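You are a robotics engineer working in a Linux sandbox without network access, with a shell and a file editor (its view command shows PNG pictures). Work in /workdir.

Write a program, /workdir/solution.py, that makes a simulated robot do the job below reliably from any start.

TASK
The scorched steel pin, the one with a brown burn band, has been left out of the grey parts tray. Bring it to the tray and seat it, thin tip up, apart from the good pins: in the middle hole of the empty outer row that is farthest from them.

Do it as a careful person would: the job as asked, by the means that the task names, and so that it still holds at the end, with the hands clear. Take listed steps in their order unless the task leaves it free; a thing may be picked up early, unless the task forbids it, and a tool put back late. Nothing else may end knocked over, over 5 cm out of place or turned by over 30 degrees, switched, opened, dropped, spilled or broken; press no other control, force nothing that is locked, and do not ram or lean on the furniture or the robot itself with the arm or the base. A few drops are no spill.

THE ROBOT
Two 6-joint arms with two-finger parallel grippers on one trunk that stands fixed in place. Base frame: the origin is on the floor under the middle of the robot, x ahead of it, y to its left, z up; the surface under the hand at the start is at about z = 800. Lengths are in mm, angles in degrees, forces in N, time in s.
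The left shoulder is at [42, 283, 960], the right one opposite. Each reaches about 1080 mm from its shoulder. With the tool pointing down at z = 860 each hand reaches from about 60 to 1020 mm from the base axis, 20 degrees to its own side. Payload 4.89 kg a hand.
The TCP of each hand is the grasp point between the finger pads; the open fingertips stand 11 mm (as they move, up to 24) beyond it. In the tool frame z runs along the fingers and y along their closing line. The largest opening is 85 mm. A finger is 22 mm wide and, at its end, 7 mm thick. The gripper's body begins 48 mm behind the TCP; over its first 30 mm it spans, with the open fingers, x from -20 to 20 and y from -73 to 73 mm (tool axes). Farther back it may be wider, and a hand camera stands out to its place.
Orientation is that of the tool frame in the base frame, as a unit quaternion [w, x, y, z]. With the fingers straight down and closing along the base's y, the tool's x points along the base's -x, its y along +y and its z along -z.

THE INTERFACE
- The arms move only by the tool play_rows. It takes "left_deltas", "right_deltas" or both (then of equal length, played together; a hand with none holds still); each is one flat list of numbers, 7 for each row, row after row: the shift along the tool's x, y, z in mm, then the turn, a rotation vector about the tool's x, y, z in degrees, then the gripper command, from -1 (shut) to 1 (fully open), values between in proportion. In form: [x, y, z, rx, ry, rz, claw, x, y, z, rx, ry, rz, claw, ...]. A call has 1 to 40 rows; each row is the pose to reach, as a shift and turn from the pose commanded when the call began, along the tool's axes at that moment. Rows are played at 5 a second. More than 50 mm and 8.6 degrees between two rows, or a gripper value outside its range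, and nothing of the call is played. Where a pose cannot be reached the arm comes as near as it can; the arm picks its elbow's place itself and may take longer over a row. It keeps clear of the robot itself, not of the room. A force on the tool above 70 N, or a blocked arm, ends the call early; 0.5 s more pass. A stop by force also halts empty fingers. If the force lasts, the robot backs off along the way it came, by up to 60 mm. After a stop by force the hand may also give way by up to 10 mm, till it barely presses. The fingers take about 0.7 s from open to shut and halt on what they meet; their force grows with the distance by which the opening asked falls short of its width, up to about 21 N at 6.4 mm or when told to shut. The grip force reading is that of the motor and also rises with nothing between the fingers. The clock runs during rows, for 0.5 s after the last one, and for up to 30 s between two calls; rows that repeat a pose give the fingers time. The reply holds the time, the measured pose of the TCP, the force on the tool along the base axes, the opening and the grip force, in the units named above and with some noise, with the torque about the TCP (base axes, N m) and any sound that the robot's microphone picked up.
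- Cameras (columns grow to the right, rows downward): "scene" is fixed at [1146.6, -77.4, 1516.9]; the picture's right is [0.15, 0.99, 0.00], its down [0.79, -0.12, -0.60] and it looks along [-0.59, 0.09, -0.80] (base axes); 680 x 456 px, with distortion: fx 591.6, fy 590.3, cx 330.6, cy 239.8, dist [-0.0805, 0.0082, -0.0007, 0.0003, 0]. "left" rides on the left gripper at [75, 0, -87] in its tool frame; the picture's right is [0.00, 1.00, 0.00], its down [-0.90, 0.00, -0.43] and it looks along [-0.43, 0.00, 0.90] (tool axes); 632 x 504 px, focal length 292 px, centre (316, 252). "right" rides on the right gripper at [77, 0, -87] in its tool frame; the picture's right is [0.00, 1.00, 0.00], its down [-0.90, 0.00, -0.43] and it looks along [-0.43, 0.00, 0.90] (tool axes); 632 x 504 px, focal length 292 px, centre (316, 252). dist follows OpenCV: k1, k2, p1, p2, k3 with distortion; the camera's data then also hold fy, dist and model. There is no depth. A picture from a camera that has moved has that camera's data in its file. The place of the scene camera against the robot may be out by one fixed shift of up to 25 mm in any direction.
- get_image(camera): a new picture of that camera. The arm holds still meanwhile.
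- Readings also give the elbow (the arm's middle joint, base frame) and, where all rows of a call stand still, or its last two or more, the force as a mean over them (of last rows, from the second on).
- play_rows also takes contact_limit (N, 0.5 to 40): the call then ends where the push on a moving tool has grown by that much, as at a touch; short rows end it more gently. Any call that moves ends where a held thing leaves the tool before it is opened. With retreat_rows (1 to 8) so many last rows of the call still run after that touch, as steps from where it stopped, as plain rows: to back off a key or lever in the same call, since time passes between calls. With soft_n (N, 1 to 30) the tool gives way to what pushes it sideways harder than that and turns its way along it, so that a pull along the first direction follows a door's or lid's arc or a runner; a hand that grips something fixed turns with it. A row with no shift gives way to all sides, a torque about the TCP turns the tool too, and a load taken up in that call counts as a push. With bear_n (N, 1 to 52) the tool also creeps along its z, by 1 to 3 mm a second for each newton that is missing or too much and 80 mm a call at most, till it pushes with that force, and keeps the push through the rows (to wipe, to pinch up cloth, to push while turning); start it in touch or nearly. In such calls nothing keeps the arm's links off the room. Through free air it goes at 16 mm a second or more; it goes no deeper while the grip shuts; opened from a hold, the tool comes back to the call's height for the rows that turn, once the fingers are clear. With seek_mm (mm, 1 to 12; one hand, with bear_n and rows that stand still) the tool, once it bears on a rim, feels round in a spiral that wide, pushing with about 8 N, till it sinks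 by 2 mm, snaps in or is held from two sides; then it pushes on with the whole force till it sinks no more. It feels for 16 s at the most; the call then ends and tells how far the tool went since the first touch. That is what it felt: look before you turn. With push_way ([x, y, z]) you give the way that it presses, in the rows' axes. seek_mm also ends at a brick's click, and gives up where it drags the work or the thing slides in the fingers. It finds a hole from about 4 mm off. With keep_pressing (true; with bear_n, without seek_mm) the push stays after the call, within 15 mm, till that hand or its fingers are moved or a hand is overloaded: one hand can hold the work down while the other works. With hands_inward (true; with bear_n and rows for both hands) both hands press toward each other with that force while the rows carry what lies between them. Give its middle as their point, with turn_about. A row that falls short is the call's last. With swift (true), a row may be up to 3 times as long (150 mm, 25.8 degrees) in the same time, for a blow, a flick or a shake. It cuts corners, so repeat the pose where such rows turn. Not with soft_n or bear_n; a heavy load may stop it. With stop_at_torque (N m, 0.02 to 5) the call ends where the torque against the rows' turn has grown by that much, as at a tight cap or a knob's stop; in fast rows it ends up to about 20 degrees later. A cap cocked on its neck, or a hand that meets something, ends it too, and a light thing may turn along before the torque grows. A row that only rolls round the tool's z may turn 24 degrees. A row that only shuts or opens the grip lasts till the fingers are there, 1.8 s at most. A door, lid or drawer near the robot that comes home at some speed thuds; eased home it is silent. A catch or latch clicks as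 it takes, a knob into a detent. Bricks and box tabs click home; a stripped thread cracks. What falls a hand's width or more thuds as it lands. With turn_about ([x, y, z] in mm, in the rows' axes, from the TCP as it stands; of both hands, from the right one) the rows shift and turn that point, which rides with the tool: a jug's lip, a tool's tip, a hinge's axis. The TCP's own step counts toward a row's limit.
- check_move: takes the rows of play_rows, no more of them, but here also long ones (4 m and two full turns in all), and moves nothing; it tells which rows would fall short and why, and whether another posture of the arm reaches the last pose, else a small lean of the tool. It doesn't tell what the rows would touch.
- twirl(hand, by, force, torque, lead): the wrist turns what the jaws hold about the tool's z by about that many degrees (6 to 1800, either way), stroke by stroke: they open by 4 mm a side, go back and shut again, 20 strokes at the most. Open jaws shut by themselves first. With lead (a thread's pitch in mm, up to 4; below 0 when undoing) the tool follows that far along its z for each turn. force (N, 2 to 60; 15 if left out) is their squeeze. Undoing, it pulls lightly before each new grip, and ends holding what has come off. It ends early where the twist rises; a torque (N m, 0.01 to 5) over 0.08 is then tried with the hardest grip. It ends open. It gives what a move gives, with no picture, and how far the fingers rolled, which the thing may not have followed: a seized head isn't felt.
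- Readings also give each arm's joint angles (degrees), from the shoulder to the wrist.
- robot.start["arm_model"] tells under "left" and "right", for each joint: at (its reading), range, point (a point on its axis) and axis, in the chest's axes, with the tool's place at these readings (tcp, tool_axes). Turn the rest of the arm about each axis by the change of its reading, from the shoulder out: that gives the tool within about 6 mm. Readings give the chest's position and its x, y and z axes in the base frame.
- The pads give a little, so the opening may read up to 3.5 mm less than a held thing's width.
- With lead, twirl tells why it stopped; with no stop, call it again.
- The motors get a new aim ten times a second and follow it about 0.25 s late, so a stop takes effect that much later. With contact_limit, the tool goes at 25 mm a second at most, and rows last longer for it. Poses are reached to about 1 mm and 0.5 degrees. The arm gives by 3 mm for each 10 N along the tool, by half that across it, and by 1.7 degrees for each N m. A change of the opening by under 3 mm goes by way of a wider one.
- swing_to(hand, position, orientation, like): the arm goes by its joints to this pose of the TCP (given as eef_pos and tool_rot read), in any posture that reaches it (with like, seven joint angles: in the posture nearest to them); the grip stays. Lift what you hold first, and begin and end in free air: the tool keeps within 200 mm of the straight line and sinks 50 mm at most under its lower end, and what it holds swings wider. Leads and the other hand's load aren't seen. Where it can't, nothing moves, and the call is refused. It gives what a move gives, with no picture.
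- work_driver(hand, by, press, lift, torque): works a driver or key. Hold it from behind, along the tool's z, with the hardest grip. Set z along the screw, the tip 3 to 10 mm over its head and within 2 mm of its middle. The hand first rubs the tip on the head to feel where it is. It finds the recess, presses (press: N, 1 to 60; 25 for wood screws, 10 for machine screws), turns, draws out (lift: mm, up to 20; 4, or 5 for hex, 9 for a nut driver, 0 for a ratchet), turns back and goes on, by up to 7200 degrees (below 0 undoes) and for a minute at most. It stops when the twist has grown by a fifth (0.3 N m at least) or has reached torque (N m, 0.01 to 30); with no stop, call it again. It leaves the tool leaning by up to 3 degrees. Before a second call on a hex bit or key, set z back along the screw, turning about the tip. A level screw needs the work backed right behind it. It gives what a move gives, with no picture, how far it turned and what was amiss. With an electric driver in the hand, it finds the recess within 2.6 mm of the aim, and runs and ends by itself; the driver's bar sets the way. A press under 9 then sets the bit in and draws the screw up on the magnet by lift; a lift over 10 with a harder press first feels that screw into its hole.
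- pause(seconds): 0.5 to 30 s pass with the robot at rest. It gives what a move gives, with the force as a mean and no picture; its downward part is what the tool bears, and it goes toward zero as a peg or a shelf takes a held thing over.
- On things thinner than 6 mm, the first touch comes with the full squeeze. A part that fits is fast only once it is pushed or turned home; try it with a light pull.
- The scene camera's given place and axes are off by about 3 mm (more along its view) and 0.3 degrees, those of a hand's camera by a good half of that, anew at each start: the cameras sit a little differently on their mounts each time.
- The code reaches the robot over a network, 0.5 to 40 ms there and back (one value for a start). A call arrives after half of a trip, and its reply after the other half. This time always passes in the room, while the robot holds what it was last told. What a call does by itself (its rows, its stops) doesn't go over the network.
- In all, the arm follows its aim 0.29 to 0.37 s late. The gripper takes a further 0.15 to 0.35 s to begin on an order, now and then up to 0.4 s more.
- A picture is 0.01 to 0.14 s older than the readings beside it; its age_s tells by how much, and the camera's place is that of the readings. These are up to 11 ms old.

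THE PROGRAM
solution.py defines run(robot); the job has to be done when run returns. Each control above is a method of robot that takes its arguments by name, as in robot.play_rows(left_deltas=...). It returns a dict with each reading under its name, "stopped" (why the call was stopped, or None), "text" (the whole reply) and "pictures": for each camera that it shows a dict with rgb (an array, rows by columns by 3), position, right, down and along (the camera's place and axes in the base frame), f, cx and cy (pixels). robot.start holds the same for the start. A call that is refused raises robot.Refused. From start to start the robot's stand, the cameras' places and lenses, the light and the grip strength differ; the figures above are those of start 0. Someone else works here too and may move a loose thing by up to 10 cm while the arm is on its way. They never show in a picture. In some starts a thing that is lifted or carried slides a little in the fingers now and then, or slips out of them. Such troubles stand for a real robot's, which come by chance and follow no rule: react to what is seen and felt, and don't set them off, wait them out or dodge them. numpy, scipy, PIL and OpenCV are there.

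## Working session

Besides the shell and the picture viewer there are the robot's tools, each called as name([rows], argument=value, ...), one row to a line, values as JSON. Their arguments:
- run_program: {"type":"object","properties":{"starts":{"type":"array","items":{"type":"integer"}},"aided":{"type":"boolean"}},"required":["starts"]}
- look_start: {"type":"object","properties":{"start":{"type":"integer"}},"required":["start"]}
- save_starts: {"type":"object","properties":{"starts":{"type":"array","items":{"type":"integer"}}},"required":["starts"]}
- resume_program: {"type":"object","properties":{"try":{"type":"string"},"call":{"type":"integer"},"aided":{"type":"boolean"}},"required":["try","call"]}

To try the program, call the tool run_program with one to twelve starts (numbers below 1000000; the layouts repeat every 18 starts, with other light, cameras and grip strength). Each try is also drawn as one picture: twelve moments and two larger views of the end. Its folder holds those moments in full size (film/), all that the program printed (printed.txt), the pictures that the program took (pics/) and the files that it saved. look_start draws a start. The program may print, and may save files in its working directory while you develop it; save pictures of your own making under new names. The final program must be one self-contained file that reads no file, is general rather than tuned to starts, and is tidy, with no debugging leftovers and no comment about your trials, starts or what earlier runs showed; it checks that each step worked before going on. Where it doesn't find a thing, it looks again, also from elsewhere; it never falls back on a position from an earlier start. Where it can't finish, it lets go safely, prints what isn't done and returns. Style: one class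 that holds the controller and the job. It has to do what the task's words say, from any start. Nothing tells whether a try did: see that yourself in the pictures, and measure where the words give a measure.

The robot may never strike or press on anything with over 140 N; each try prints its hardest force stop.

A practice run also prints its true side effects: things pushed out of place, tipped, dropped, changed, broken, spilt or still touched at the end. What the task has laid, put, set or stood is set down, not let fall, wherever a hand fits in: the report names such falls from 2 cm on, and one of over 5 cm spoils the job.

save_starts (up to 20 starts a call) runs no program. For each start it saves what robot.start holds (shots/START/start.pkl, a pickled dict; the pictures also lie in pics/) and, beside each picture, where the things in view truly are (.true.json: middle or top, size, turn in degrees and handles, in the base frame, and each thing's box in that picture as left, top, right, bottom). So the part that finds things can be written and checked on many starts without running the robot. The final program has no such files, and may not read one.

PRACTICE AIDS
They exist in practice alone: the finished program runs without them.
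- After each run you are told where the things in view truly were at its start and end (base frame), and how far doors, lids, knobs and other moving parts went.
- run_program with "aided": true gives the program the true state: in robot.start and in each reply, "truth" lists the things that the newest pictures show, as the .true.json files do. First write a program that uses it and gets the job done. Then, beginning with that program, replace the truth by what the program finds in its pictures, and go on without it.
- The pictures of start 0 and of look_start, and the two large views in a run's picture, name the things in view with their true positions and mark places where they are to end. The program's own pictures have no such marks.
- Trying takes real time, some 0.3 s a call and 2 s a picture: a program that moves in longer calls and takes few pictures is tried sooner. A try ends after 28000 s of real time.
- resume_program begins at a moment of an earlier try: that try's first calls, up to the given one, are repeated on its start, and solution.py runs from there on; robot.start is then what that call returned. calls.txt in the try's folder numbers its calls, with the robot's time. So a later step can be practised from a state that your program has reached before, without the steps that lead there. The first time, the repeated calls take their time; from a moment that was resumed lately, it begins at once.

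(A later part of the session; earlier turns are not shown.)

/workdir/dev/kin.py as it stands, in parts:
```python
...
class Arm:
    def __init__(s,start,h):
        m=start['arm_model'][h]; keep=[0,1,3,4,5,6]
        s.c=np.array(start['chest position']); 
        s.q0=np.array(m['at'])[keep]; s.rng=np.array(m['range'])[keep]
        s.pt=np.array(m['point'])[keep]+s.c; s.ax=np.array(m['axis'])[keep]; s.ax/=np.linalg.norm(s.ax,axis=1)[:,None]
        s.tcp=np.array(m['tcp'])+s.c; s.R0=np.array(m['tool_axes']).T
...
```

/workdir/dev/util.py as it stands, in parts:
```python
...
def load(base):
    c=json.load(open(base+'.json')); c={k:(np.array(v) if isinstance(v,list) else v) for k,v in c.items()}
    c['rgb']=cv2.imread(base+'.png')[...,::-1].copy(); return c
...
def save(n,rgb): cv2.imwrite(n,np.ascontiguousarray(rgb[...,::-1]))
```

View /workdir/dev/a.png

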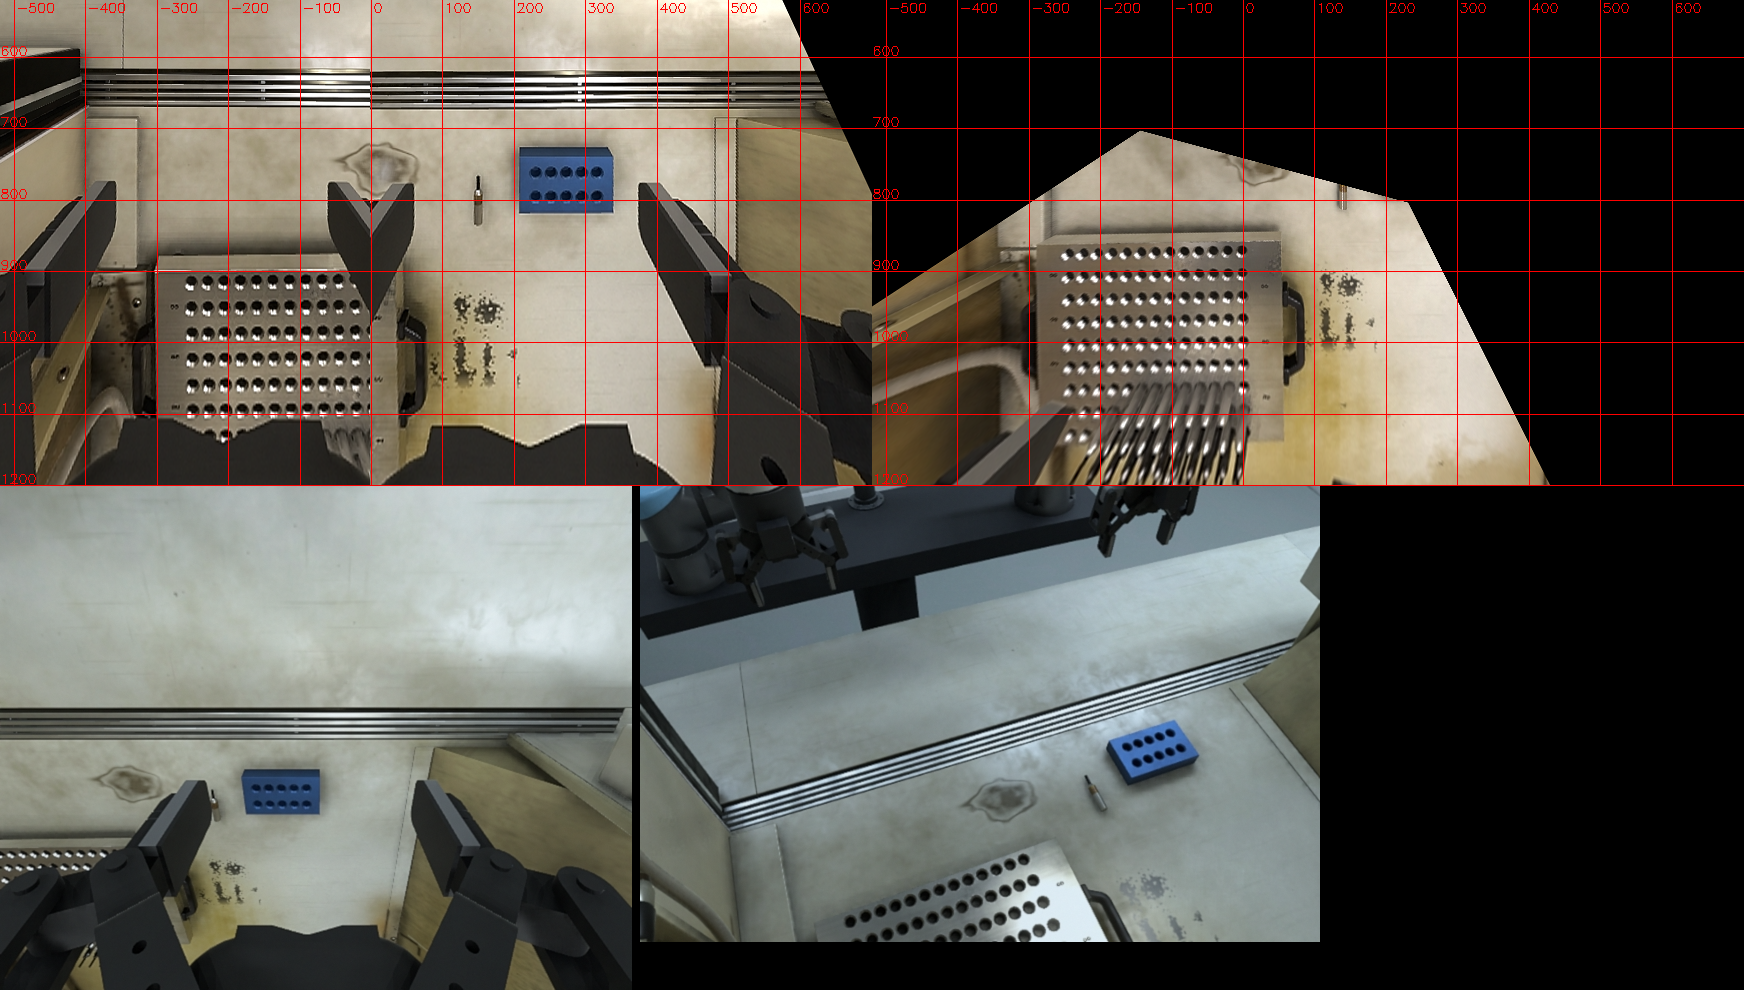

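```bash
cd /workdir; cp solution.py dev/aided_v1.py; cat > dev/head.py <<'E'
"""Seat the scorched pin, thin tip up, in the parts tray's outer row farthest from the good pins.

The left hand grips the lying pin with a lean, so that it can turn the pin upright and
still stay above the tray. Lengths are in mm and angles in degrees.
"""
from types import SimpleNamespace

import cv2
import numpy as np
from scipy.optimize import least_squares
from scipy.spatial.transform import Rotation

UP = np.array([0.0, 0.0, 1.0])
BENCH_Z = 800.0

# The pin, measured along its axis from the blunt foot.
PIN_RADIUS, TIP_RADIUS = 6.0, 2.15
BAND_FROM, BAND_TO, TIP_FROM, PIN_LENGTH = 28.0, 42.5, 48.0, 65.0
BAND_MIDDLE = (BAND_FROM + BAND_TO) / 2

# The tray: ROWS rows of COLUMNS chamfered holes in a plate.
ROWS, COLUMNS, ROW_PITCH, COLUMN_PITCH = 9, 13, 31.4, 20.35
TRAY_HEIGHT, HOLE_DEPTH, CHAMFER = 39.0, 16.0, 2.2
RACK_HEIGHT = 25.0


def unit(vector):
    return vector / np.maximum(np.linalg.norm(vector, axis=-1, keepdims=True), 1e-9)


def heading(angle):
    """Level unit vectors at the given angles from the base's x."""
    angle = np.radians(angle)
    return np.stack([np.cos(angle), np.sin(angle), np.zeros_like(angle)], axis=-1)


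def bearing(vector):
    return float(np.degrees(np.arctan2(vector[1], vector[0])))


def turn(axis, angle):
    return Rotation.from_rotvec(np.asarray(axis, float) * angle, degrees=True).as_matrix()


def rotation_vector(matrix):
    return Rotation.from_matrix(matrix).as_rotvec(degrees=True)


def hand_axes(azimuth, lean, roll=0.0):
    """Fingers leaning from straight down toward the azimuth; at roll 0 the camera is underneath."""
    return Rotation.from_euler("ZYZ", [azimuth, 180.0 - lean, roll], degrees=True).as_matrix()


E
cat > dev/vision.py <<'E'
    # ---------------------------------------------------------------- pictures

    @staticmethod
    def view_of(picture, opening=None):
        """A picture with maps of its brightness and brownness; opening is that of a hand camera's fingers."""
        rgb = cv2.GaussianBlur(picture["rgb"].astype(np.float32), (0, 0), 0.6)
        light = rgb.mean(axis=2)
        return SimpleNamespace(
            light=light, tone=np.log(light + 8.0), opening=opening,
            brown=np.log((rgb[..., 0] + 12.0) / (rgb[..., 2] + 12.0)),
            place=np.array(picture["position"], float),
            axes=np.array([picture["right"], picture["down"], picture["along"]], float),
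            focal=np.array([picture["f"], picture.get("fy", picture["f"])], float),
            centre=np.array([picture["cx"], picture["cy"]], float),
            dist=np.array(picture.get("dist", np.zeros(5)), float))

    @staticmethod
    def project(view, points):
        """Pixels of base-frame points; those out of the lens's field land outside the picture."""
        x, y, z = np.moveaxis((points - view.place) @ view.axes.T, -1, 0)
        z = np.maximum(z, 1e-3)
        x, y = np.clip(x / z, -1.3, 1.3), np.clip(y / z, -1.3, 1.3)
        if view.dist.any():
            k1, k2, p1, p2, k3 = view.dist
            r2 = x * x + y * y
            capped = np.minimum(r2, 0.8)
            gain = 1 + capped * (k1 + capped * (k2 + capped * k3))
            x, y = (x * gain + 2 * p1 * x * y + p2 * (r2 + 2 * x * x),
                    y * gain + 2 * p2 * x * y + p1 * (r2 + 2 * y * y))
        return np.stack([x, y], axis=-1) * view.focal + view.centre

    @staticmethod
    def on_level(view, pixels, z):
        """Where the pixels' rays meet the level z."""
        flat = ((pixels - view.centre) / view.focal).reshape(-1, 1, 2)
        flat = cv2.undistortPoints(flat, np.eye(3), view.dist).reshape(-1, 2)
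        rays = np.column_stack([flat, np.ones(len(flat))]) @ view.axes
        return view.place + rays * ((z - view.place[2]) / np.minimum(rays[:, 2:], -1e-3))

    @staticmethod
    def sample(image, pixels):
        flat = pixels.reshape(-1, 2).astype(np.float32)
        table = np.resize(flat, (len(flat) // 1024 + 1, 1024, 2))
        values = cv2.remap(image, table, None, cv2.INTER_LINEAR, borderMode=cv2.BORDER_REPLICATE)
        return values.ravel()[:len(flat)].reshape(pixels.shape[:-1])

    @staticmethod
    def in_sight(view, pixels):
        """Whether pixels lie in the picture and not on the camera's own gripper."""
        u, v = pixels[..., 0], pixels[..., 1]
        height, width = view.light.shape
        seen = (u > 1) & (u < width - 2) & (v > 1) & (v < height - 2)
        if view.opening is None:
            return seen
        aside, below = np.abs(u - view.centre[0]) - 1.15 * view.opening, v - view.centre[1]
        finger = (below > 18) & (aside > -3) & (aside < 50 + 3 * np.maximum(below - 75, 0))
        return seen & ~finger & (below < 178)

    @staticmethod
    def peaks(image, size, least, most):
        """(column, row) of the strongest local maxima."""
        rows, columns = np.nonzero((image >= cv2.dilate(image, np.ones((size, size)))) & (image > least))
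        best = np.argsort(-image[rows, columns])[:most]
        return np.column_stack([columns[best], rows[best]]).astype(float)

    # ---------------------------------------------------------------- seeing the pin

    @staticmethod
    def facing(view, foot, axis):
        """Across the pin: the way to the camera, the way sideways, and the camera's distance from the axis."""
        away = view.place - foot
        away = away - axis * np.sum(away * axis, axis=-1, keepdims=True)
        toward = unit(away)
        return toward, np.cross(axis, toward), np.linalg.norm(away, axis=-1)

    def pin_likeness(self, view, foot, axis):
        """For each pose, how clearly a black tip, a brown band and a steel body show there (1: clearly)."""
        toward, side, _ = self.facing(view, foot, axis)

        def mean(image, along, out, across):
            spots = np.array([(s, out, y) for s in along for y in across], float)
            points = foot[:, None] + spots @ np.stack([axis, toward, side], axis=1)
            return self.sample(image, self.project(view, points)).mean(axis=1)

        tip, band, body = (53, 57, 61), (31, 35, 39), (18, 21, 24)
        dark = mean(view.tone, tip, 0, (0,))
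        brown = mean(view.brown, band, 5, (-3, 0, 3))
        beside_tip = [mean(view.tone, tip, 0, (y,)) for y in (-4.5, 4.5)]
        beside_band = [mean(view.brown, band, 0, (y,)) for y in (-9, 9)]
        cues = np.array([
            (np.minimum(*beside_tip) - dark) / 0.8,
            (mean(view.tone, body, 5, (-3, 0, 3)) - dark) / 0.7,
            (brown - mean(view.brown, body, 5, (-3, 0, 3))) / 0.25,
            (brown - np.mean(beside_band, axis=0)) / 0.25])
        return 0.8 * np.minimum(cues.min(axis=0), 1.5) + 0.2 * np.minimum(cues, 2.5).mean(axis=0)

    def pin_edges(self, view, foot, axis):
        """For each pose, points on the pin's outlines, with outward steps of one pixel and their kinds."""
        toward, side, distance = self.facing(view, foot, axis)
        end_on = np.sum((view.place - foot) * axis, axis=-1)
        points, tangents, outward, kinds = [], [], [], []

        def radial(angle):
            return np.cos(angle)[..., None] * toward + np.sin(angle)[..., None] * side

        for radius, places, kind in ((TIP_RADIUS, (53, 56, 59, 62), "tip"), (PIN_RADIUS, (32, 38), "band"),
                                     (PIN_RADIUS, (4, 11, 18), "steel")):
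            for sign in (-1, 1):
                out = radial(sign * np.arccos(np.minimum(radius / distance, 1.0)))
                for along in places:
                    points.append(foot + along * axis + radius * out)
                    tangents.append(axis)
                    outward.append(out)
                    kinds.append(kind)
        for along, radius, way, far, kind in (
                (PIN_LENGTH, TIP_RADIUS, 1, end_on > PIN_LENGTH, "tip"), (TIP_FROM, TIP_RADIUS, -1, False, "tip"),
                (BAND_TO, PIN_RADIUS, 1, False, "band"), (BAND_FROM, PIN_RADIUS, -1, False, "band"),
                (0.0, PIN_RADIUS - 0.3, -1, end_on < 0, "steel")):
            for angle in np.radians([-40, -20, 0, 20, 40]):
                out = radial(angle + np.pi * np.broadcast_to(far, distance.shape))
                points.append(foot + along * axis + radius * out)
                tangents.append(np.cross(axis, out))
                outward.append(way * axis)
                kinds.append(kind)
        points, tangents, outward = (np.stack(part, axis=1) for part in (points, tangents, outward))
        normals = unit(np.cross(tangents, points - view.place))
        normals *= np.sign(np.sum(normals * outward, axis=-1, keepdims=True))
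        pixel = np.linalg.norm(self.project(view, points + normals) - self.project(view, points), axis=-1)
        return points, normals / np.maximum(pixel, 0.1)[..., None], np.array(kinds)

    def edge_contrast(self, view, inner, outer, kinds, level=None):
        """Contrast from inner to outer pixels (last index: edge point), positive if it suits the edge's kind."""
        light_in, light_out = self.sample(view.light, inner), self.sample(view.light, outer)
        rise = (light_out - light_in) / (20.0 + ((light_in + light_out) / 2 if level is None else level))
        browner = self.sample(view.brown, inner) - self.sample(view.brown, outer)
        return np.where(kinds == "tip", rise, np.where(kinds == "band", 2.0 * browner, 1.5 * np.abs(rise)))

    def outline_match(self, view, foot, axis, reach=1.5):
        """For each pose, the share of the pin's outlines that the picture bears out."""
        points, steps, kinds = self.pin_edges(view, foot, axis)
        inner, outer = (self.project(view, points + sign * reach * steps) for sign in (-1, 1))
        return np.tanh(self.edge_contrast(view, inner, outer, kinds) / 0.4).mean(axis=1)

    def fit_pin(self, view, pin, side, shift_play, turn_play):
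        """Fit the pin to the picture's edges. Its plays (axis, side, third direction) say how far it may be off."""
        frame = np.array([pin.axis, side, np.cross(pin.axis, side)])
        play = np.concatenate([shift_play, np.radians(turn_play)])
        middle = pin.foot + BAND_MIDDLE * pin.axis
        change, foot, axis = np.zeros(5), pin.foot, pin.axis
        for reach in (4.0, 3.0, 2.0, 2.0, 1.5, 1.5):
            points, steps, kinds = self.pin_edges(view, foot[None], axis[None])
            points, steps = points[0], steps[0]
            offsets = np.arange(-reach, reach + 0.01, 0.25)
            probes = points + offsets[:, None, None] * steps
            level = self.sample(view.light, self.project(view, probes)).mean(axis=0)
            contrast = self.edge_contrast(view, self.project(view, probes - steps),
                                          self.project(view, probes + steps), kinds, level)
            strength = np.maximum(contrast.max(axis=0), 1e-6)
            crest = np.maximum(contrast - 0.8 * strength, 0) + 1e-12
            miss = offsets @ crest / crest.sum(axis=0)
            weight = np.tanh(strength / 0.3) / np.sqrt(1 + (2.0 * miss / reach) ** 2) / 0.5
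            slope = steps / np.sum(steps * steps, axis=1, keepdims=True)
            lever = points - foot - BAND_MIDDLE * axis
            jacobian = np.hstack([slope @ frame.T, np.cross(lever, slope) @ frame[1:].T])
            change += np.linalg.lstsq(np.vstack([jacobian * weight[:, None], np.diag(1 / play)]),
                                      np.concatenate([miss * weight, -change / play]), rcond=None)[0]
            axis = Rotation.from_rotvec(change[3:] @ frame[1:]).apply(pin.axis)
            foot = middle + change[:3] @ frame - BAND_MIDDLE * axis
        return SimpleNamespace(foot=foot, axis=axis, match=self.outline_match(view, foot[None], axis[None])[0])

    def spot_pin(self, view):
        """The scorched pin, lying or standing on the bench or the tray, or None."""
        blobs = np.vstack([
            self.peaks(cv2.GaussianBlur(view.brown, (0, 0), size) - cv2.GaussianBlur(view.brown, (0, 0), 3 * size),
                       4 * size + 1, 0.04, 30) for size in (2, 5)])
        blobs = blobs[self.in_sight(view, blobs)]
        if not len(blobs):
            return None
        rests = [(self.bench_z, False, False), (self.bench_z, True, False)]
        if self.tray is not None:
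            top = self.tray.origin[2]
            rests += [(top, False, True), (top, True, True), (top - HOLE_DEPTH, True, True)]
        nudges = np.array([(x, y, 0) for x in (-2.5, 0, 2.5) for y in (-2.5, 0, 2.5)])
        best = None
        for z, standing, on_tray in rests:
            bands = self.on_level(view, blobs, z + (BAND_MIDDLE if standing else PIN_RADIUS))
            if standing:
                bands += 0.8 * PIN_RADIUS * unit((bands - view.place) * [1, 1, 0])
            keep = np.all((bands[:, :2] > WORK_AREA[0]) & (bands[:, :2] < WORK_AREA[1]), axis=1)
            if self.tray is not None:
                outside = self.plate_distance(bands)
                keep &= outside < 5 if on_tray else outside > -15
            if not keep.any():
                continue
            axes = UP[None] if standing else heading(np.arange(0, 360, 6.0))
            bands = (bands[keep, None] + nudges).reshape(-1, 3)
            bands, axes = np.repeat(bands, len(axes), axis=0), np.tile(axes, (len(bands), 1))
            feet = bands - BAND_MIDDLE * axes
            likeness = self.pin_likeness(view, feet, axes)
            for index in np.argsort(-likeness)[:3]:
                if likeness[index] < 0.3:
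                    break
                guess = SimpleNamespace(foot=feet[index], axis=axes[index])
                if standing:
                    pin = self.fit_pin(view, guess, heading(0.0), (0.3, 5, 5), (0.5, 0.5))
                else:
                    pin = self.fit_pin(view, guess, np.cross(UP, guess.axis), (5, 5, 0.1), (0.2, 10))
                pin.likeness = self.pin_likeness(view, pin.foot[None], pin.axis[None])[0]
                pin.standing, pin.rest_z = standing, z
                if pin.likeness > 0.5 and pin.match > 0.35 and (best is None or pin.match > best.match):
                    best = pin
        return best

    def fit_held_pin(self, view, expected, closing):
        """The pin between the pads, allowing for its having slid or swung there."""
        across = np.cross(expected.axis, closing)
        grid = np.stack(np.meshgrid(np.arange(-12, 12.1, 2), np.arange(-6, 6.1, 0.75), np.arange(-16, 16.1, 2),
                                    (-1.2, 0, 1.2)), axis=-1).reshape(-1, 4)
        slide, shift, swing, aside = np.hsplit(grid, 4)
        axes = np.cos(np.radians(swing)) * expected.axis + np.sin(np.radians(swing)) * across
        feet = (expected.foot + (BAND_MIDDLE + slide) * expected.axis + shift * across + aside * closing
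                - BAND_MIDDLE * axes)
        score = self.outline_match(view, feet, axes, 2.0) - 0.004 * np.linalg.norm(grid, axis=1)
        best = np.argmax(score)
        return self.fit_pin(view, SimpleNamespace(foot=feet[best], axis=axes[best]), closing, (2, 2, 2), (3, 0.3))

    # ---------------------------------------------------------------- seeing the tray and the rack

    def dark_discs(self, view, z):
        """Middles of the round dark openings that show on the level z."""
        step = 0.8
        low, high = np.maximum(WORK_AREA[0], view.place[:2] - 420), np.minimum(WORK_AREA[1], view.place[:2] + 420)
        x, y = np.meshgrid(np.arange(low[0], high[0], step), np.arange(low[1], high[1], step), indexing="ij")
        points = np.stack([x, y, np.full_like(x, z)], axis=-1)
        pixels = self.project(view, points)
        tone = self.sample(view.tone, pixels)
        core = cv2.GaussianBlur(tone, (0, 0), 2.2 / step)
        smooth = cv2.GaussianBlur(tone, (0, 0), 1.2 / step)
        ring = np.array([np.roll(smooth, np.round(way[:2] * 10.0 / step).astype(int), axis=(0, 1))
                         for way in heading(np.arange(0, 360, 45.0))])
        contrast = np.where(self.in_sight(view, pixels), (ring.min(axis=0) + ring.mean(axis=0)) / 2 - core, 0)
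        contrast[ring.min(axis=0) - core < 0.15] = 0
        found = self.peaks(contrast.astype(np.float32), 15, 0.35, 300).astype(int)
        middles = points[found[:, 1], found[:, 0]]
        if not len(middles):
            return middles
        ways, radii = heading(np.arange(0, 360, 15.0)), np.arange(2.0, 9.5, 0.25)
        for _ in range(2):
            pixels = self.project(view, middles[:, None, None] + ways[:, None] * radii[:, None])
            light = self.sample(view.light, pixels)
            dark = np.median(light[..., :6], axis=(1, 2))[:, None, None]
            lit = np.percentile(light[..., -4:], 30, axis=(1, 2))[:, None, None]
            rims = radii[0] + 0.25 * np.cumprod(light < dark + 0.35 * (lit - dark), axis=2).sum(axis=2)
            middles = middles + 2 * rims @ ways / len(ways)
        whole = self.in_sight(view, pixels[:, :, -8]).all(axis=1)
        return middles[whole & (rims.std(axis=1) < 1.3) & (np.abs(rims.mean(axis=1) - 6.2) < 1.6)]

    @staticmethod
    def hole_at(tray, cells):
        """Middles of the holes' mouths; a cell is (row from the goal's row, column from the middle)."""
        axes = heading(np.array([tray.yaw, tray.yaw + 90.0]))
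        return tray.origin + (np.asarray(cells) * [ROW_PITCH, COLUMN_PITCH]) @ axes

    def fit_lattice(self, view, discs, tray):
        """Fit the tray's pose to the discs, working outward from its origin. Returns it with the cells seen."""
        pixels, rays = self.project(view, discs), discs - view.place
        cells = np.zeros((0, 2))
        for reach in (50, 90, 150, 250, 400, 400):
            flat = view.place + rays * ((tray.origin[2] - CHAMFER - view.place[2]) / rays[:, 2:])
            local = (flat - tray.origin) @ heading(np.array([tray.yaw, tray.yaw + 90.0])).T
            nearest = np.round(local / [ROW_PITCH, COLUMN_PITCH])
            near = ((np.linalg.norm(local - nearest * [ROW_PITCH, COLUMN_PITCH], axis=1) < 4.0)
                    & (np.linalg.norm(local, axis=1) < reach))
            if near.sum() < 4:
                continue
            cells = nearest[near]
            steep = (-unit(rays[near])[:, 2:]) ** 2

            def misses(pose, cells=cells, seen=pixels[near], steep=steep):
                bores = self.hole_at(SimpleNamespace(origin=pose[:3], yaw=pose[3]), cells) - CHAMFER * UP
                return np.append(steep * (self.project(view, bores) - seen), (pose[2] - discs[0, 2] - CHAMFER) / 8)

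            pose = least_squares(misses, [*tray.origin, tray.yaw], loss="soft_l1", f_scale=0.4).x
            tray = SimpleNamespace(origin=pose[:3], yaw=pose[3])
        return tray, cells

    def spot_tray(self, view):
        """The tray, with its origin on the goal: the middle hole of the outer row farthest from the good pins."""
        discs = self.dark_discs(view, self.bench_z + TRAY_HEIGHT - CHAMFER)
        if len(discs) < 2 * COLUMNS:
            return None
        gaps = discs[:, None, :2] - discs[None, :, :2]
        lengths = np.linalg.norm(gaps, axis=2)
        steps = gaps[np.abs(lengths - COLUMN_PITCH) < 3.0]
        if len(steps) < 2 * COLUMNS:
            return None
        yaw = np.degrees(np.angle(np.sum((steps[:, 0] + 1j * steps[:, 1]) ** 2))) / 2 + 90.0
        seed = discs[np.argmax((lengths < 55).sum(axis=1))]
        tray, cells = self.fit_lattice(view, discs, SimpleNamespace(origin=seed + CHAMFER * UP, yaw=yaw))
        if len(cells) < 2 * COLUMNS:
            return None
        rows, columns = (values[counts > 1] for values, counts in (np.unique(c, return_counts=True) for c in cells.T))
        if len(rows) < 2 or len(columns) != COLUMNS or np.ptp(columns) != COLUMNS - 1:
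            return None
        grid = np.array([(row, column) for row in np.arange(rows[-1] - ROWS + 1, rows[0] + ROWS) for column in columns])
        filled = grid[self.holds_pin(view, self.hole_at(tray, grid)), 0]
        if len(filled) < 3:
            return None
        inward = 1 if np.median(filled) > rows.mean() else -1
        row = rows[0] if inward > 0 else rows[-1]
        tray = SimpleNamespace(origin=self.hole_at(tray, (row, columns.mean())), yaw=tray.yaw + 90.0 * (1 - inward))
        beyond = self.hole_at(tray, [(-1, column) for column in range(-2, 3)])
        outermost = self.in_sight(view, self.project(view, beyond)).sum() >= 3
        return tray if outermost and np.sum(cells[:, 0] == row) >= COLUMNS - 4 else None

    def holds_pin(self, view, holes):
        """Whether a pin's black tip shows above each hole."""
        tips = holes[:, None] + (np.array([53.0, 57.0, 61.0]) - HOLE_DEPTH)[:, None] * UP
        side = self.facing(view, holes, UP)[1][:, None]
        pixels = [self.project(view, tips + offset * side) for offset in (0.0, -4.5, 4.5)]
        tip, left, right = (self.sample(view.tone, spots) for spots in pixels)
        return ((np.minimum(left, right) - tip).min(axis=1) > 0.4) & self.in_sight(view, pixels[0]).all(axis=1)

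    def plate_distance(self, points):
        """Level distance from the tray's plate, negative over it."""
        middle = self.hole_at(self.tray, ((ROWS - 1) / 2, 0))
        local = np.abs((points - middle) @ heading(np.array([self.tray.yaw, self.tray.yaw + 90.0])).T) - PLATE_HALF
        return np.linalg.norm(np.maximum(local, 0), axis=-1) + np.minimum(local.max(axis=-1), 0)
E
cat > dev/tv.py <<'E'
import sys,pickle,glob,time,json
src=open('dev/head.py').read()+"WORK_AREA=np.array([[450.,-380],[1250,450]]); PLATE_HALF=np.array([142.,180])\nclass V:\n    bench_z=800.; tray=None\n"+open('dev/vision.py').read()
exec(src)
np.set_printoptions(precision=1,suppress=True,linewidth=200)
def truth(tr,name):
    for t in tr:
        if t['name'].startswith(name): return t
def data():
    for f in sorted(glob.glob('runs/006_*/data.pkl')):
        for d in pickle.load(open(f,'rb')): yield f.split('/')[1][9:],d
E
cat > dev/t1.py <<'E'
exec(open('dev/tv.py').read())
v=V()
for s in range(18):
    st=pickle.load(open(f'shots/{s}/start.pkl','rb')); out=[]
    for c in ['scene','left','right']:
        tr=truth(json.load(open(f'shots/{s}/pics/000_left.true.json'))['things'],'scorched')
        t0=time.time(); p=v.spot_pin(v.view_of(st['pictures'][c],None if c=='scene' else 85))
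        out.append('None' if p is None else f"{p.foot+32.5*p.axis-tr['centre']} {bearing(-p.axis):.0f} {int(p.standing)} L{p.likeness:.2f} M{p.match:.2f}")
    print(s,' | '.join(out),round(time.time()-t0,2))
E
python3 dev/t1.py
```

```text
0 [-5.2  7.3 -0. ] 2 0 L1.35 M0.83 | [-3.4 -0.1 -0. ] -0 0 L1.44 M0.95 | [-3.3  0.  -0. ] 0 0 L1.57 M0.89 0.47
1 [-7.5 -9.3 -0. ] 3 0 L1.06 M0.80 | None | [-2.8 -0.7 -0. ] 0 0 L1.40 M0.90 0.28
2 [-7.4  1.5 -0. ] -6 0 L0.90 M0.74 | [-3.8  2.9 -0. ] -0 0 L0.72 M0.84 | [ 1.  -1.9 -0. ] 0 0 L1.55 M0.88 0.31
3 [  4.8 -13.4   0. ] -0 0 L1.30 M0.81 | [-2.8 -3.8 -0. ] 0 0 L0.52 M0.78 | [ 1.8  1.4 -0. ] 0 0 L1.49 M0.85 0.28
4 [-18.8  11.1  -0. ] -2 0 L1.23 M0.81 | [-2.2 -2.4 -0. ] -0 0 L0.95 M0.88 | [-0.5 -2.7 -0. ] -0 0 L1.57 M0.90 0.25
5 [ -8.7 -19.7  -0. ] -2 0 L1.43 M0.85 | [-1.9 -1.5 -0. ] -0 0 L0.66 M0.83 | [-1.7 -2.1 -0. ] -0 0 L1.15 M0.85 0.19
6 [  1.6 -11.6   0. ] 5 0 L0.72 M0.74 | [-2.3  0.4 -0. ] -0 0 L1.27 M0.89 | [ 1.  -0.3 -0. ] -0 0 L1.06 M0.84 0.15
7 [ -3.6 -15.6  -0. ] 5 0 L1.56 M0.88 | [-5.9 -2.8 -0. ] -0 0 L1.04 M0.89 | [-0.8 -3.9 -0. ] 0 0 L1.32 M0.84 0.28
8 [-1.2 -6.3 -0. ] -2 0 L1.07 M0.81 | [-5.5  1.1 -0. ] -0 0 L0.90 M0.89 | None 0.07
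9 [ -2.9 -16.5  -0. ] -2 0 L1.47 M0.83 | [-2.7  0.2 -0. ] -0 0 L0.97 M0.86 | [-0.8 -5.  -0. ] -1 0 L0.85 M0.76 0.18
10 [-11.1  -2.6   0. ] -1 0 L1.50 M0.83 | [-180.3   49.8    0. ] 101 0 L0.55 M0.38 | [-8.1  0.9 -0. ] 3 0 L0.74 M0.74 0.17
11 [  3.3 -10.3  -0. ] 3 0 L1.40 M0.86 | [-4.  -0.1 -0. ] 0 0 L1.08 M0.90 | [-3.2 -6.3 -0. ] -0 0 L1.26 M0.88 0.2
12 [-8.5  1.1 -0. ] 2 0 L1.11 M0.80 | [-3.1 -4.4 -0. ] -0 0 L0.82 M0.83 | [-4.8 -5.2 -0. ] -0 0 L0.95 M0.80 0.19
13 [-2.7 -4.7 -0. ] 4 0 L1.48 M0.85 | None | None 0.09
14 [ -8.1 -10.2  -0. ] -3 0 L1.48 M0.88 | None | [ 3.1  1.8 -0. ] -0 0 L1.56 M0.84 0.34
15 [  48.9 -160.1   -0. ] 103 0 L0.56 M0.54 | [-4.  -2.1 -0. ] -0 0 L1.33 M0.92 | None 0.17
16 [-11.5   6.5  -0. ] -2 0 L1.25 M0.83 | [-0.6 -1.4 -0. ] -0 0 L1.13 M0.91 | [ 1.3  1.1 -0. ] 0 0 L1.52 M0.85 0.19
17 [-10.4 -13.6  -0. ] 4 0 L1.55 M0.86 | [-4.   2.8 -0. ] 0 0 L1.20 M0.88 | [-0.6  4.3 -0. ] 0 0 L1.37 M0.84 0.19
```

```bash
cd /workdir; cat > dev/t2.py <<'E'
exec(open('dev/tv.py').read())
v=V(); last=None; line=''
for s,d in data():
    if s!=last: print(line); line=s+': '; last=s
    if d['tag'] not in('survey','turned','near','hover2'): continue
    view=v.view_of(d['pic'],d['width']); h=truth(d['truth'],'tray front'); 
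    if h: H=np.array(h['top'])+[0,0,16]
    t0=time.time()
    if d['tag'] in('survey','turned'):
        t=v.spot_tray(view); n=''
    else:
        t,c=v.fit_lattice(view,v.dark_discs(view,839-2.2),SimpleNamespace(origin=H+[1,-1,0.],yaw=1.)); n=len(c)
    line+=f"{d['tag'][:4]} {None if t is None else t.origin-H} {'' if t is None else round((t.yaw+180)%360-180,1)} {n} | "
print(line,time.time()-t0)
E
python3 dev/t2.py
```

```text
0: surv [ 1.4 -1.2 -1.9] 1.2  | 
10: surv None   | turn None   | near [ 2.4 -0.4  0. ] 1.2 77 | hove [ 2.7 -0.8 -0.3] 1.0 61 | 
11: surv [ 0.1 -1.1 -0.1] 1.5  | turn None   | near [ 3.3  0.2 -1.8] 1.3 79 | hove [ 3.3  0.3 -1.7] 1.1 63 | 
12: surv None   | turn None   | near [4.1 0.6 1.2] 1.2 70 | hove [4.3 0.9 1.1] 1.0 59 | 
2: surv None   | turn None   | near [ 0.5 -1.6  1.3] 0.9 65 | hove [ 0.9 -1.   1.2] 0.8 58 | 
3: surv None   | turn None   | 
4: surv None   | turn None   | 
5: surv None   | turn None   | near [1.2 1.3 0.1] 1.0 75 | hove [ 1.7  1.9 -0.2] 0.8 61 | 
6: surv [-1.5  1.3 -0.2] 1.0  | 
7: surv None   | turn None   | near [ 2.6 -0.6  0.1] 1.1 79 | hove [ 3.2 -0.1 -0.2] 0.9 60 | 
8: surv None   | turn [ 0.9 -1.7  0.4] 1.2  | near [ 1.7 -2.3 -0.5] 1.2 80 | hove [ 2.2 -2.  -0.6] 1.0 62 | 
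9: surv None   | turn None   | near [ 0.6 -0.5  1.3] 1.0 76 | hove [ 1.2 -0.2  0.8] 0.8 60 |  0.21306157112121582
```

```bash
cd /workdir; cat > dev/t3.py <<'E'
exec(open('dev/tv.py').read())
v=V(); ims=[]
for s,d in data():
    if d['tag'] not in('survey','turned') or s not in ('10','2','4'): continue
    view=v.view_of(d['pic'],d['width']); h=truth(d['truth'],'tray front'); 
    if h: H=np.array(h['top'])+[0,0,16]
    discs=v.dark_discs(view,836.8); im=d['pic']['rgb'].copy()
    t,c=v.fit_lattice(view,discs,SimpleNamespace(origin=H+[1,-1,0.],yaw=1.))
    im=cv2.resize(im[:400],None,fx=1.5,fy=1.5)
    for p in v.project(view,discs): cv2.circle(im,tuple(((p+.5)*1.5).astype(int)),2,(255,0,0),-1)
    g=np.array([(r,k) for r in range(-8,14) for k in range(-6,7)]); f=v.holds_pin(view,v.hole_at(t,g))
    for p in v.project(view,v.hole_at(t,g[f])+41*UP): cv2.circle(im,tuple(((p+.5)*1.5).astype(int)),2,(0,255,0),-1)
    print(s,d['tag'],len(discs),len(c),np.unique(c[:,1],return_counts=True)[1],np.unique(c[:,0],return_counts=True),g[f,0])
    ims.append(im[:450,:640])
save('dev/a.png',np.vstack([np.hstack(ims[0::2]),np.hstack(ims[1::2])]))
E
python3 dev/t3.py
```

```text
10 survey 39 36 [1 1 2 1 2 3 5 6 5 6 1 1 1 1] (array([-3., -0.,  1.,  2.,  3.,  4.,  5.]), array([ 3, 10,  7,  5,  4,  4,  3])) [6 6 6 7 7 7 8 8 8 8 8 8 8 8 8]
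10 turned 55 55 [1 3 4 5 5 6 6 6 6 6 7] (array([-0.,  1.,  2.,  3.,  4.,  5.,  6.]), array([11, 10, 10,  9,  8,  6,  1])) [6 6 6 7 7 7 7 7 7 8 8 8 8 8 8 8]
2 survey 19 0 [] (array([], dtype=float64), array([], dtype=int64)) [6]
2 turned 38 38 [1 1 2 2 4 5 5 6 6 6] (array([-0.,  1.,  2.,  3.,  4.,  5.]), array([10,  8,  6,  6,  5,  3])) [6 6 6 7 7 7 7 7 7 7 8 8 8 8 8 8 8]
4 survey 41 38 [1 1 1 1 2 2 3 3 5 5 5 5 1 1 1 1] (array([-3., -0.,  1.,  2.,  3.,  4.,  5.]), array([ 3, 12,  8,  6,  4,  4,  1])) [6 6 6 7 7 7 7 8 8 8 8 8 8 8 8 8]
4 turned 43 40 [1 3 3 4 4 5 5 5 5 5] (array([-0.,  1.,  2.,  3.,  4.]), array([ 9, 10,  9,  7,  5])) [6 6 6 7 7 7 7 7 7 8 8 8 8 8 8]Traceback (most recent call last):
  File "/workdir/dev/t3.py", line 15, in <module>
    save('dev/a.png',np.vstack([np.hstack(ims[0::2]),np.hstack(ims[1::2])]))
    ^^^^
NameError: name 'save' is not defined
```

View /workdir/dev/a.png

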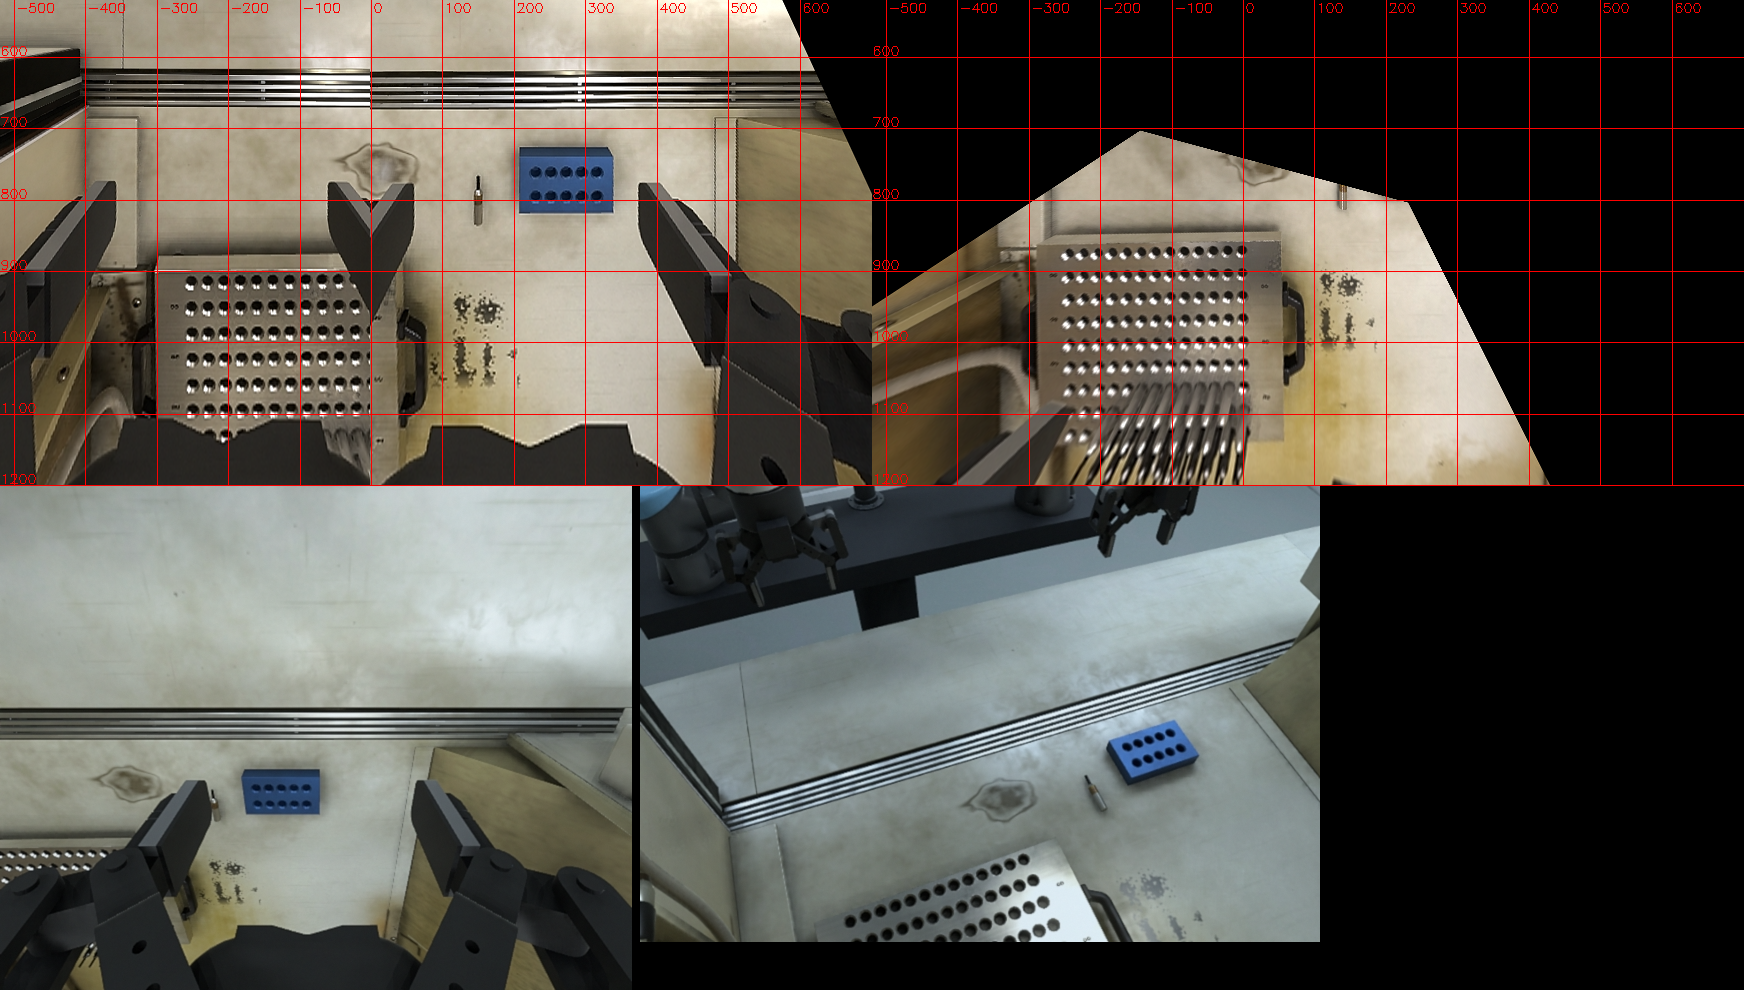

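```bash
cd /workdir; python3 - <<'E'
s=open('dev/vision.py').read()
a=s.index("    def spot_tray"); b=s.index("    def holds_pin")
s=s[:a]+'''    def spot_tray(self, view):
        """The tray, with its origin on the goal: the middle hole of the outer row farthest from the good pins."""
        discs = self.dark_discs(view, self.bench_z + TRAY_HEIGHT - CHAMFER)
        gaps = discs[:, None, :2] - discs[None, :, :2]
        lengths = np.linalg.norm(gaps, axis=2)
        steps = gaps[np.abs(lengths - COLUMN_PITCH) < 3.0]
        if len(steps) < 2 * COLUMNS:
            return None
        yaw = np.degrees(np.angle(np.sum((steps[:, 0] + 1j * steps[:, 1]) ** 2))) / 2 + 90.0
        seed = discs[np.argmax((lengths < 70).sum(axis=1))]
        tray, cells = self.fit_lattice(view, discs, SimpleNamespace(origin=seed + CHAMFER * UP, yaw=yaw))
        if len(cells) < COLUMNS:
            return None
        grid = np.stack(np.meshgrid(np.arange(-ROWS, ROWS + 1), np.arange(-COLUMNS, COLUMNS + 1), indexing="ij"), -1)
        holes = self.hole_at(tray, grid)
        evidence = self.hole_evidence(view, holes)
        rows = np.flatnonzero((evidence > 0.5).sum(axis=1) >= COLUMNS - 4)
        if len(rows) < 2:
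            return None
        windows = np.convolve(evidence[rows].sum(axis=0), np.ones(COLUMNS), "valid")
        first = np.argmax(windows)
        if windows[first] - np.delete(windows, first).max() < 1.5:
            return None
        span = slice(first, first + COLUMNS)
        filled = self.holds_pin(view, holes[:, span].reshape(-1, 3)).reshape(-1, COLUMNS).sum(axis=1)
        if filled.max() < 3:
            return None
        inward = 1 if np.argmax(filled) > rows.mean() else -1
        row = rows[0] if inward > 0 else rows[-1]
        if not 0 < row < len(grid) - 1 or evidence[row - inward, span].sum() > -3 or filled[row] > 2:
            return None
        return SimpleNamespace(origin=holes[row, first + COLUMNS // 2], yaw=(tray.yaw + 90.0 * (1 - inward)) % 360)

    def hole_evidence(self, view, holes):
        """Per place, from 1 (a hole shows) to -1 (a plain surface shows); 0 where it is out of sight."""
        ways = heading(np.arange(0, 360, 45.0))
        bores = holes[..., None, :] - 0.5 * CHAMFER * UP
        ring = self.project(view, bores + 10.0 * ways)
        contrast = (np.percentile(self.sample(view.tone, ring), 30, axis=-1)
                    - self.sample(view.tone, self.project(view, bores + 2.0 * ways)).mean(axis=-1))
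        return np.clip(contrast / 0.15 - 1.5, -1, 1) * self.in_sight(view, ring).all(axis=-1)

'''+s[b:]
open('dev/vision.py','w').write(s)
E
sed -i "s/if d\['tag'\] not in('survey','turned','near','hover2')/if d['tag'] not in('survey','turned','near','back')/; s/if d\['tag'\] in('survey','turned')/if 1/" dev/t2.py; python3 dev/t2.py
cat > dev/t4.py <<'E'
exec(open('dev/tv.py').read())
v=V(); last=None; line=''
ft=np.array([11,0,24])+np.array([-.866,0,.5])*39.5+np.array([-.5,0,-.866])*4.2; at=np.array([.866,0,-.5])
for s,d in data():
    if s!=last: print(line); line=s+': '; last=s
    h=truth(d['truth'],'tray front'); P=truth(d['truth'],'scorched')
    if h: H=np.array(h['top'])+[0,0,16]
    if d['tag'] not in('near','hover','hover2') or d['width']<8: continue
    view=v.view_of(d['pic'],d['width']); t0=time.time()
    pin=v.fit_held_pin(view,SimpleNamespace(foot=d['p']+d['R']@ft,axis=d['R']@at),d['R'][:,1])
    t,c=v.fit_lattice(view,v.dark_discs(view,839-2.2),SimpleNamespace(origin=H+[1,-1,0.],yaw=1.))
    rel=pin.foot+32.5*pin.axis-t.origin-(np.array(P['centre'])-H)
    a=d['R'].T@pin.axis
    line+=f"{d['tag'][:4]} {rel} {d['R'].T@(pin.foot-d['p'])} a{np.degrees(np.arctan2(-a[2],a[0])):.1f} M{pin.match:.2f} | "
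print(line,time.time()-t0)
E
python3 dev/t4.py
```

```text
0: surv [-30.   -1.8  -1.9] 1.2  | 
10: surv [-0.4  0.1  0.8] 1.2  | turn None   | near None   | back None   | 
11: surv [ 0.1 -1.1 -0.1] 1.5  | turn None   | near None   | back None   | 
12: surv [-32.5  -3.3  -1.2] 0.8  | turn None   | near None   | back None   | 
2: surv None   | turn None   | near None   | back None   | 
3: surv [-30.1  -3.5  -0.5] 0.9  | turn None   | 
4: surv [-1.8 -0.8  1.3] 1.1  | turn [ 2.1  0.2 -0.9] 1.0  | 
5: surv [-1.1  0.2  1.7] 1.3  | turn [-31.    1.4   0.8] 1.1  | near None   | back None   | 
6: surv [-32.9   0.8  -0.2] 1.0  | 
7: surv None   | turn [-29.3  -0.5   0.9] 1.1  | near None   | back None   | 
8: surv [-0.   0.9 -1. ] 1.4  | turn None   | near None   | back None   | 
9: surv [-31.2   0.4  -0.7] 0.9  | turn None   | near None   | back None   |  0.2914152145385742

0: 
10: near [-0.  -0.8 -3.6] [-26.8  -0.9  43.1] a30.7 M0.85 | hove [-0.6 -0.4 -3. ] [-26.4  -0.6  43. ] a30.7 M0.88 | hove [-0.8 -0.7 -2.4] [-26.4  -0.4  43.4] a31.1 M0.84 | 
11: near [-0.9  1.   1.4] [-24.3  -2.4  41.5] a33.5 M0.80 | hove [-1.1  0.4 -1.6] [-27.2  -1.8  43.1] a31.6 M0.87 | hove [-0.8 -0.5 -2.6] [-27.6  -1.9  44. ] a31.5 M0.87 | 
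12: near [-1.1 -0.6 -1.6] [-25.2  -3.   42.5] a31.9 M0.78 | hove [-1.7 -1.3 -3. ] [-27.4  -3.   43.1] a30.7 M0.85 | hove [-0.6 -2.1 -6.4] [-29.3  -3.   45.3] a30.2 M0.84 | 
2: near [-0.4 -1.3 -3.4] [-26.    1.   42.7] a29.9 M0.81 | hove [-1.1 -1.4 -3. ] [-26.2   0.9  42.1] a29.5 M0.83 | hove [-0.5 -0.8 -1.9] [-25.6   0.7  41.2] a30.0 M0.84 | 
3: 
4: 
5: near [-0.4 -0.2 -3.1] [-27.2  -1.5  40.6] a30.5 M0.84 | hove [-0.8 -1.3 -3.2] [-28.3  -1.6  40.7] a29.9 M0.88 | hove [-1.1 -0.4 -3.5] [-28.3  -1.5  41.2] a30.2 M0.86 | 
6: 
7: near [-0.4 -0.5 -2.5] [-26.8  -1.5  42.5] a30.4 M0.86 | hove [-0.5 -1.1 -3.2] [-27.2  -2.   43.2] a30.0 M0.90 | hove [-1.4 -0.9 -2.5] [-27.4  -2.1  42.9] a30.2 M0.88 | 
8: near [-0.3 -0.1 -2.9] [-26.6   0.2  44.9] a30.0 M0.86 | hove [ 0.  -1.6 -4. ] [-28.2   0.4  46. ] a29.4 M0.88 | hove [-1.1 -0.8 -3.3] [-27.5   0.1  45.7] a29.8 M0.87 | 
9: near [-0.7 -0.1 -3.3] [-26.2   0.   40.9] a30.4 M0.84 | hove [-0.9 -0.6 -3.3] [-26.5  -0.1  41.1] a30.0 M0.85 | hove [-0.8 -0.7 -2.4] [-26.2  -0.1  40.8] a30.5 M0.84 |  0.6477279663085938
```

```bash
cd /workdir; sed -i 's/9, 13, 31.4, 20.35/9, 13, 31.75, 20.32/' dev/head.py; python3 - <<'E'
s=open('dev/vision.py').read()
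s=s.replace("np.percentile(self.sample(view.tone, ring), 30, axis=-1)","np.percentile(self.sample(view.tone, ring), 10, axis=-1)")
s=s.replace("""        rows = np.flatnonzero((evidence > 0.5).sum(axis=1) >= COLUMNS - 4)
""","""        round_ones = (cells[:, :1] == grid[:, 0, 0]).sum(axis=0)
        rows = np.flatnonzero(((evidence > 0.5).sum(axis=1) >= COLUMNS - 4) & (round_ones >= 2))
""")
open('dev/vision.py','w').write(s)
E
python3 dev/t2.py; cat > dev/t5.py <<'E'
exec(open('dev/tv.py').read())
# residuals per edge group, for lying pins (height known) and held pins
v=V(); ft=np.array([11,0,24])+np.array([-.866,0,.5])*39.5+np.array([-.5,0,-.866])*4.2; at=np.array([.866,0,-.5])
res={}
for s,d in data():
    view=v.view_of(d['pic'],d['width'])
    if d['tag'] in('look','pre','low'):
        pin=v.spot_pin(view)
        P=truth(d['truth'],'scorched')
        if pin is None: print(s,d['tag'],None); continue
        e=pin.foot+32.5*pin.axis-P['centre']
    elif d['tag'] in ('lifted','near','hover') and d['width']>8:
        pin=v.fit_held_pin(view,SimpleNamespace(foot=d['p']+d['R']@ft,axis=d['R']@at),d['R'][:,1]); e=pin.foot+32.5*pin.axis-truth(d['truth'],'scorched')['centre']
    else: continue
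    pts,st,k=v.pin_edges(view,pin.foot[None],pin.axis[None]); pts=pts[0]; st=st[0]
    o=np.arange(-2.5,2.51,.1); pr=pts+o[:,None,None]*st
    c=v.edge_contrast(view,v.project(view,pr-.7*st),v.project(view,pr+.7*st),k,100.)
    m=o[c.argmax(0)]
    res.setdefault(d['tag'],[]).append(np.r_[m[:4].mean()/2+m[9:13].mean()/2,np.median(m[[4,5,13,14]]) if 0 else np.median(m[8:12]),np.median(m[12:18]),[np.median(m[18+5*i:23+5*i]) for i in range(5)],1/np.linalg.norm(st,axis=1).mean(),pin.match,e])
    res[d['tag']][-1][0]=m[:8].mean()
np.set_printoptions(precision=2)
print('tipside bandside bodyside tipend tipbase bandtop bandbot foot px/mm match err')
for t,r in res.items(): print(t,np.median(r,axis=0),np.min(r,axis=0)[9])
E
python3 dev/t5.py
```

```text
0: surv [ 1.3 -1.3 -2.4] 1.0  | 
10: surv [-0.7  0.1  0.5] 1.0  | turn [ 1.8 -0.4 -0.4] 1.1  | near None   | back None   | 
11: surv [-0.1 -0.9 -0.3] 1.3  | turn [ 2.4  0.4 -1.6] 1.1  | near None   | back None   | 
12: surv [-1.  -3.  -1.8] 0.7  | turn None   | near None   | back None   | 
2: surv None   | turn [-0.  -1.4  1.5] 0.9  | near None   | back None   | 
3: surv [ 1.5 -3.2 -1.1] 0.8  | turn [ 1.5  1.  -1.7] 0.9  | 
4: surv [-2.1 -0.7  1.1] 0.9  | turn [ 1.8  0.3 -1. ] 0.9  | 
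5: surv [-1.4  0.4  1.5] 1.1  | turn [0.4 1.7 0.1] 0.9  | near None   | back None   | 
6: surv [-1.5  1.1 -0.7] 0.9  | 
7: surv [-3.2 -0.7 -0.7] 0.8  | turn [ 2.1 -0.1  0.3] 0.9  | near None   | back None   | 
8: surv [-0.3  1.  -1.2] 1.2  | turn [ 0.8 -1.9 -0.2] 1.1  | near None   | back None   | 
9: surv [ 0.3  0.7 -1.3] 0.8  | turn [-0.4 -0.5  1.3] 0.9  | near None   | back None   |  0.3486814498901367
0 low None
tipside bandside bodyside tipend tipbase bandtop bandbot foot px/mm match err
look [ 0.04 -0.9  -0.02  0.1   0.2  -0.2  -2.4  -2.2   1.57  0.76 -0.48 -1.   -0.02] 0.7248393893241882
pre [-0.1  -1.2  -0.05 -0.4   0.3   0.25 -2.5  -1.85  2.05  0.73 -2.   -0.52 -0.07] 0.4418230354785919
low [-0.19 -1.22 -0.37 -0.25  0.25  0.9  -2.5  -1.75  2.34  0.69 -2.68 -0.95 -0.12] 0.6414619088172913
lifted [ 0.39 -0.8  -0.1   0.1   1.    0.15 -1.45  0.5   2.28  0.84  1.92 -0.83 -2.7 ] 0.820300817489624
near [ 0.29 -0.7  -0.02  0.15  1.    0.   -1.3   0.2   2.3   0.84  1.85 -0.8  -2.27] 0.7837443947792053
hover [ 0.15 -0.65  0.03  0.3   1.   -0.1  -1.5   0.1   2.29  0.87  1.9  -0.82 -3.16] 0.8338022232055664
```

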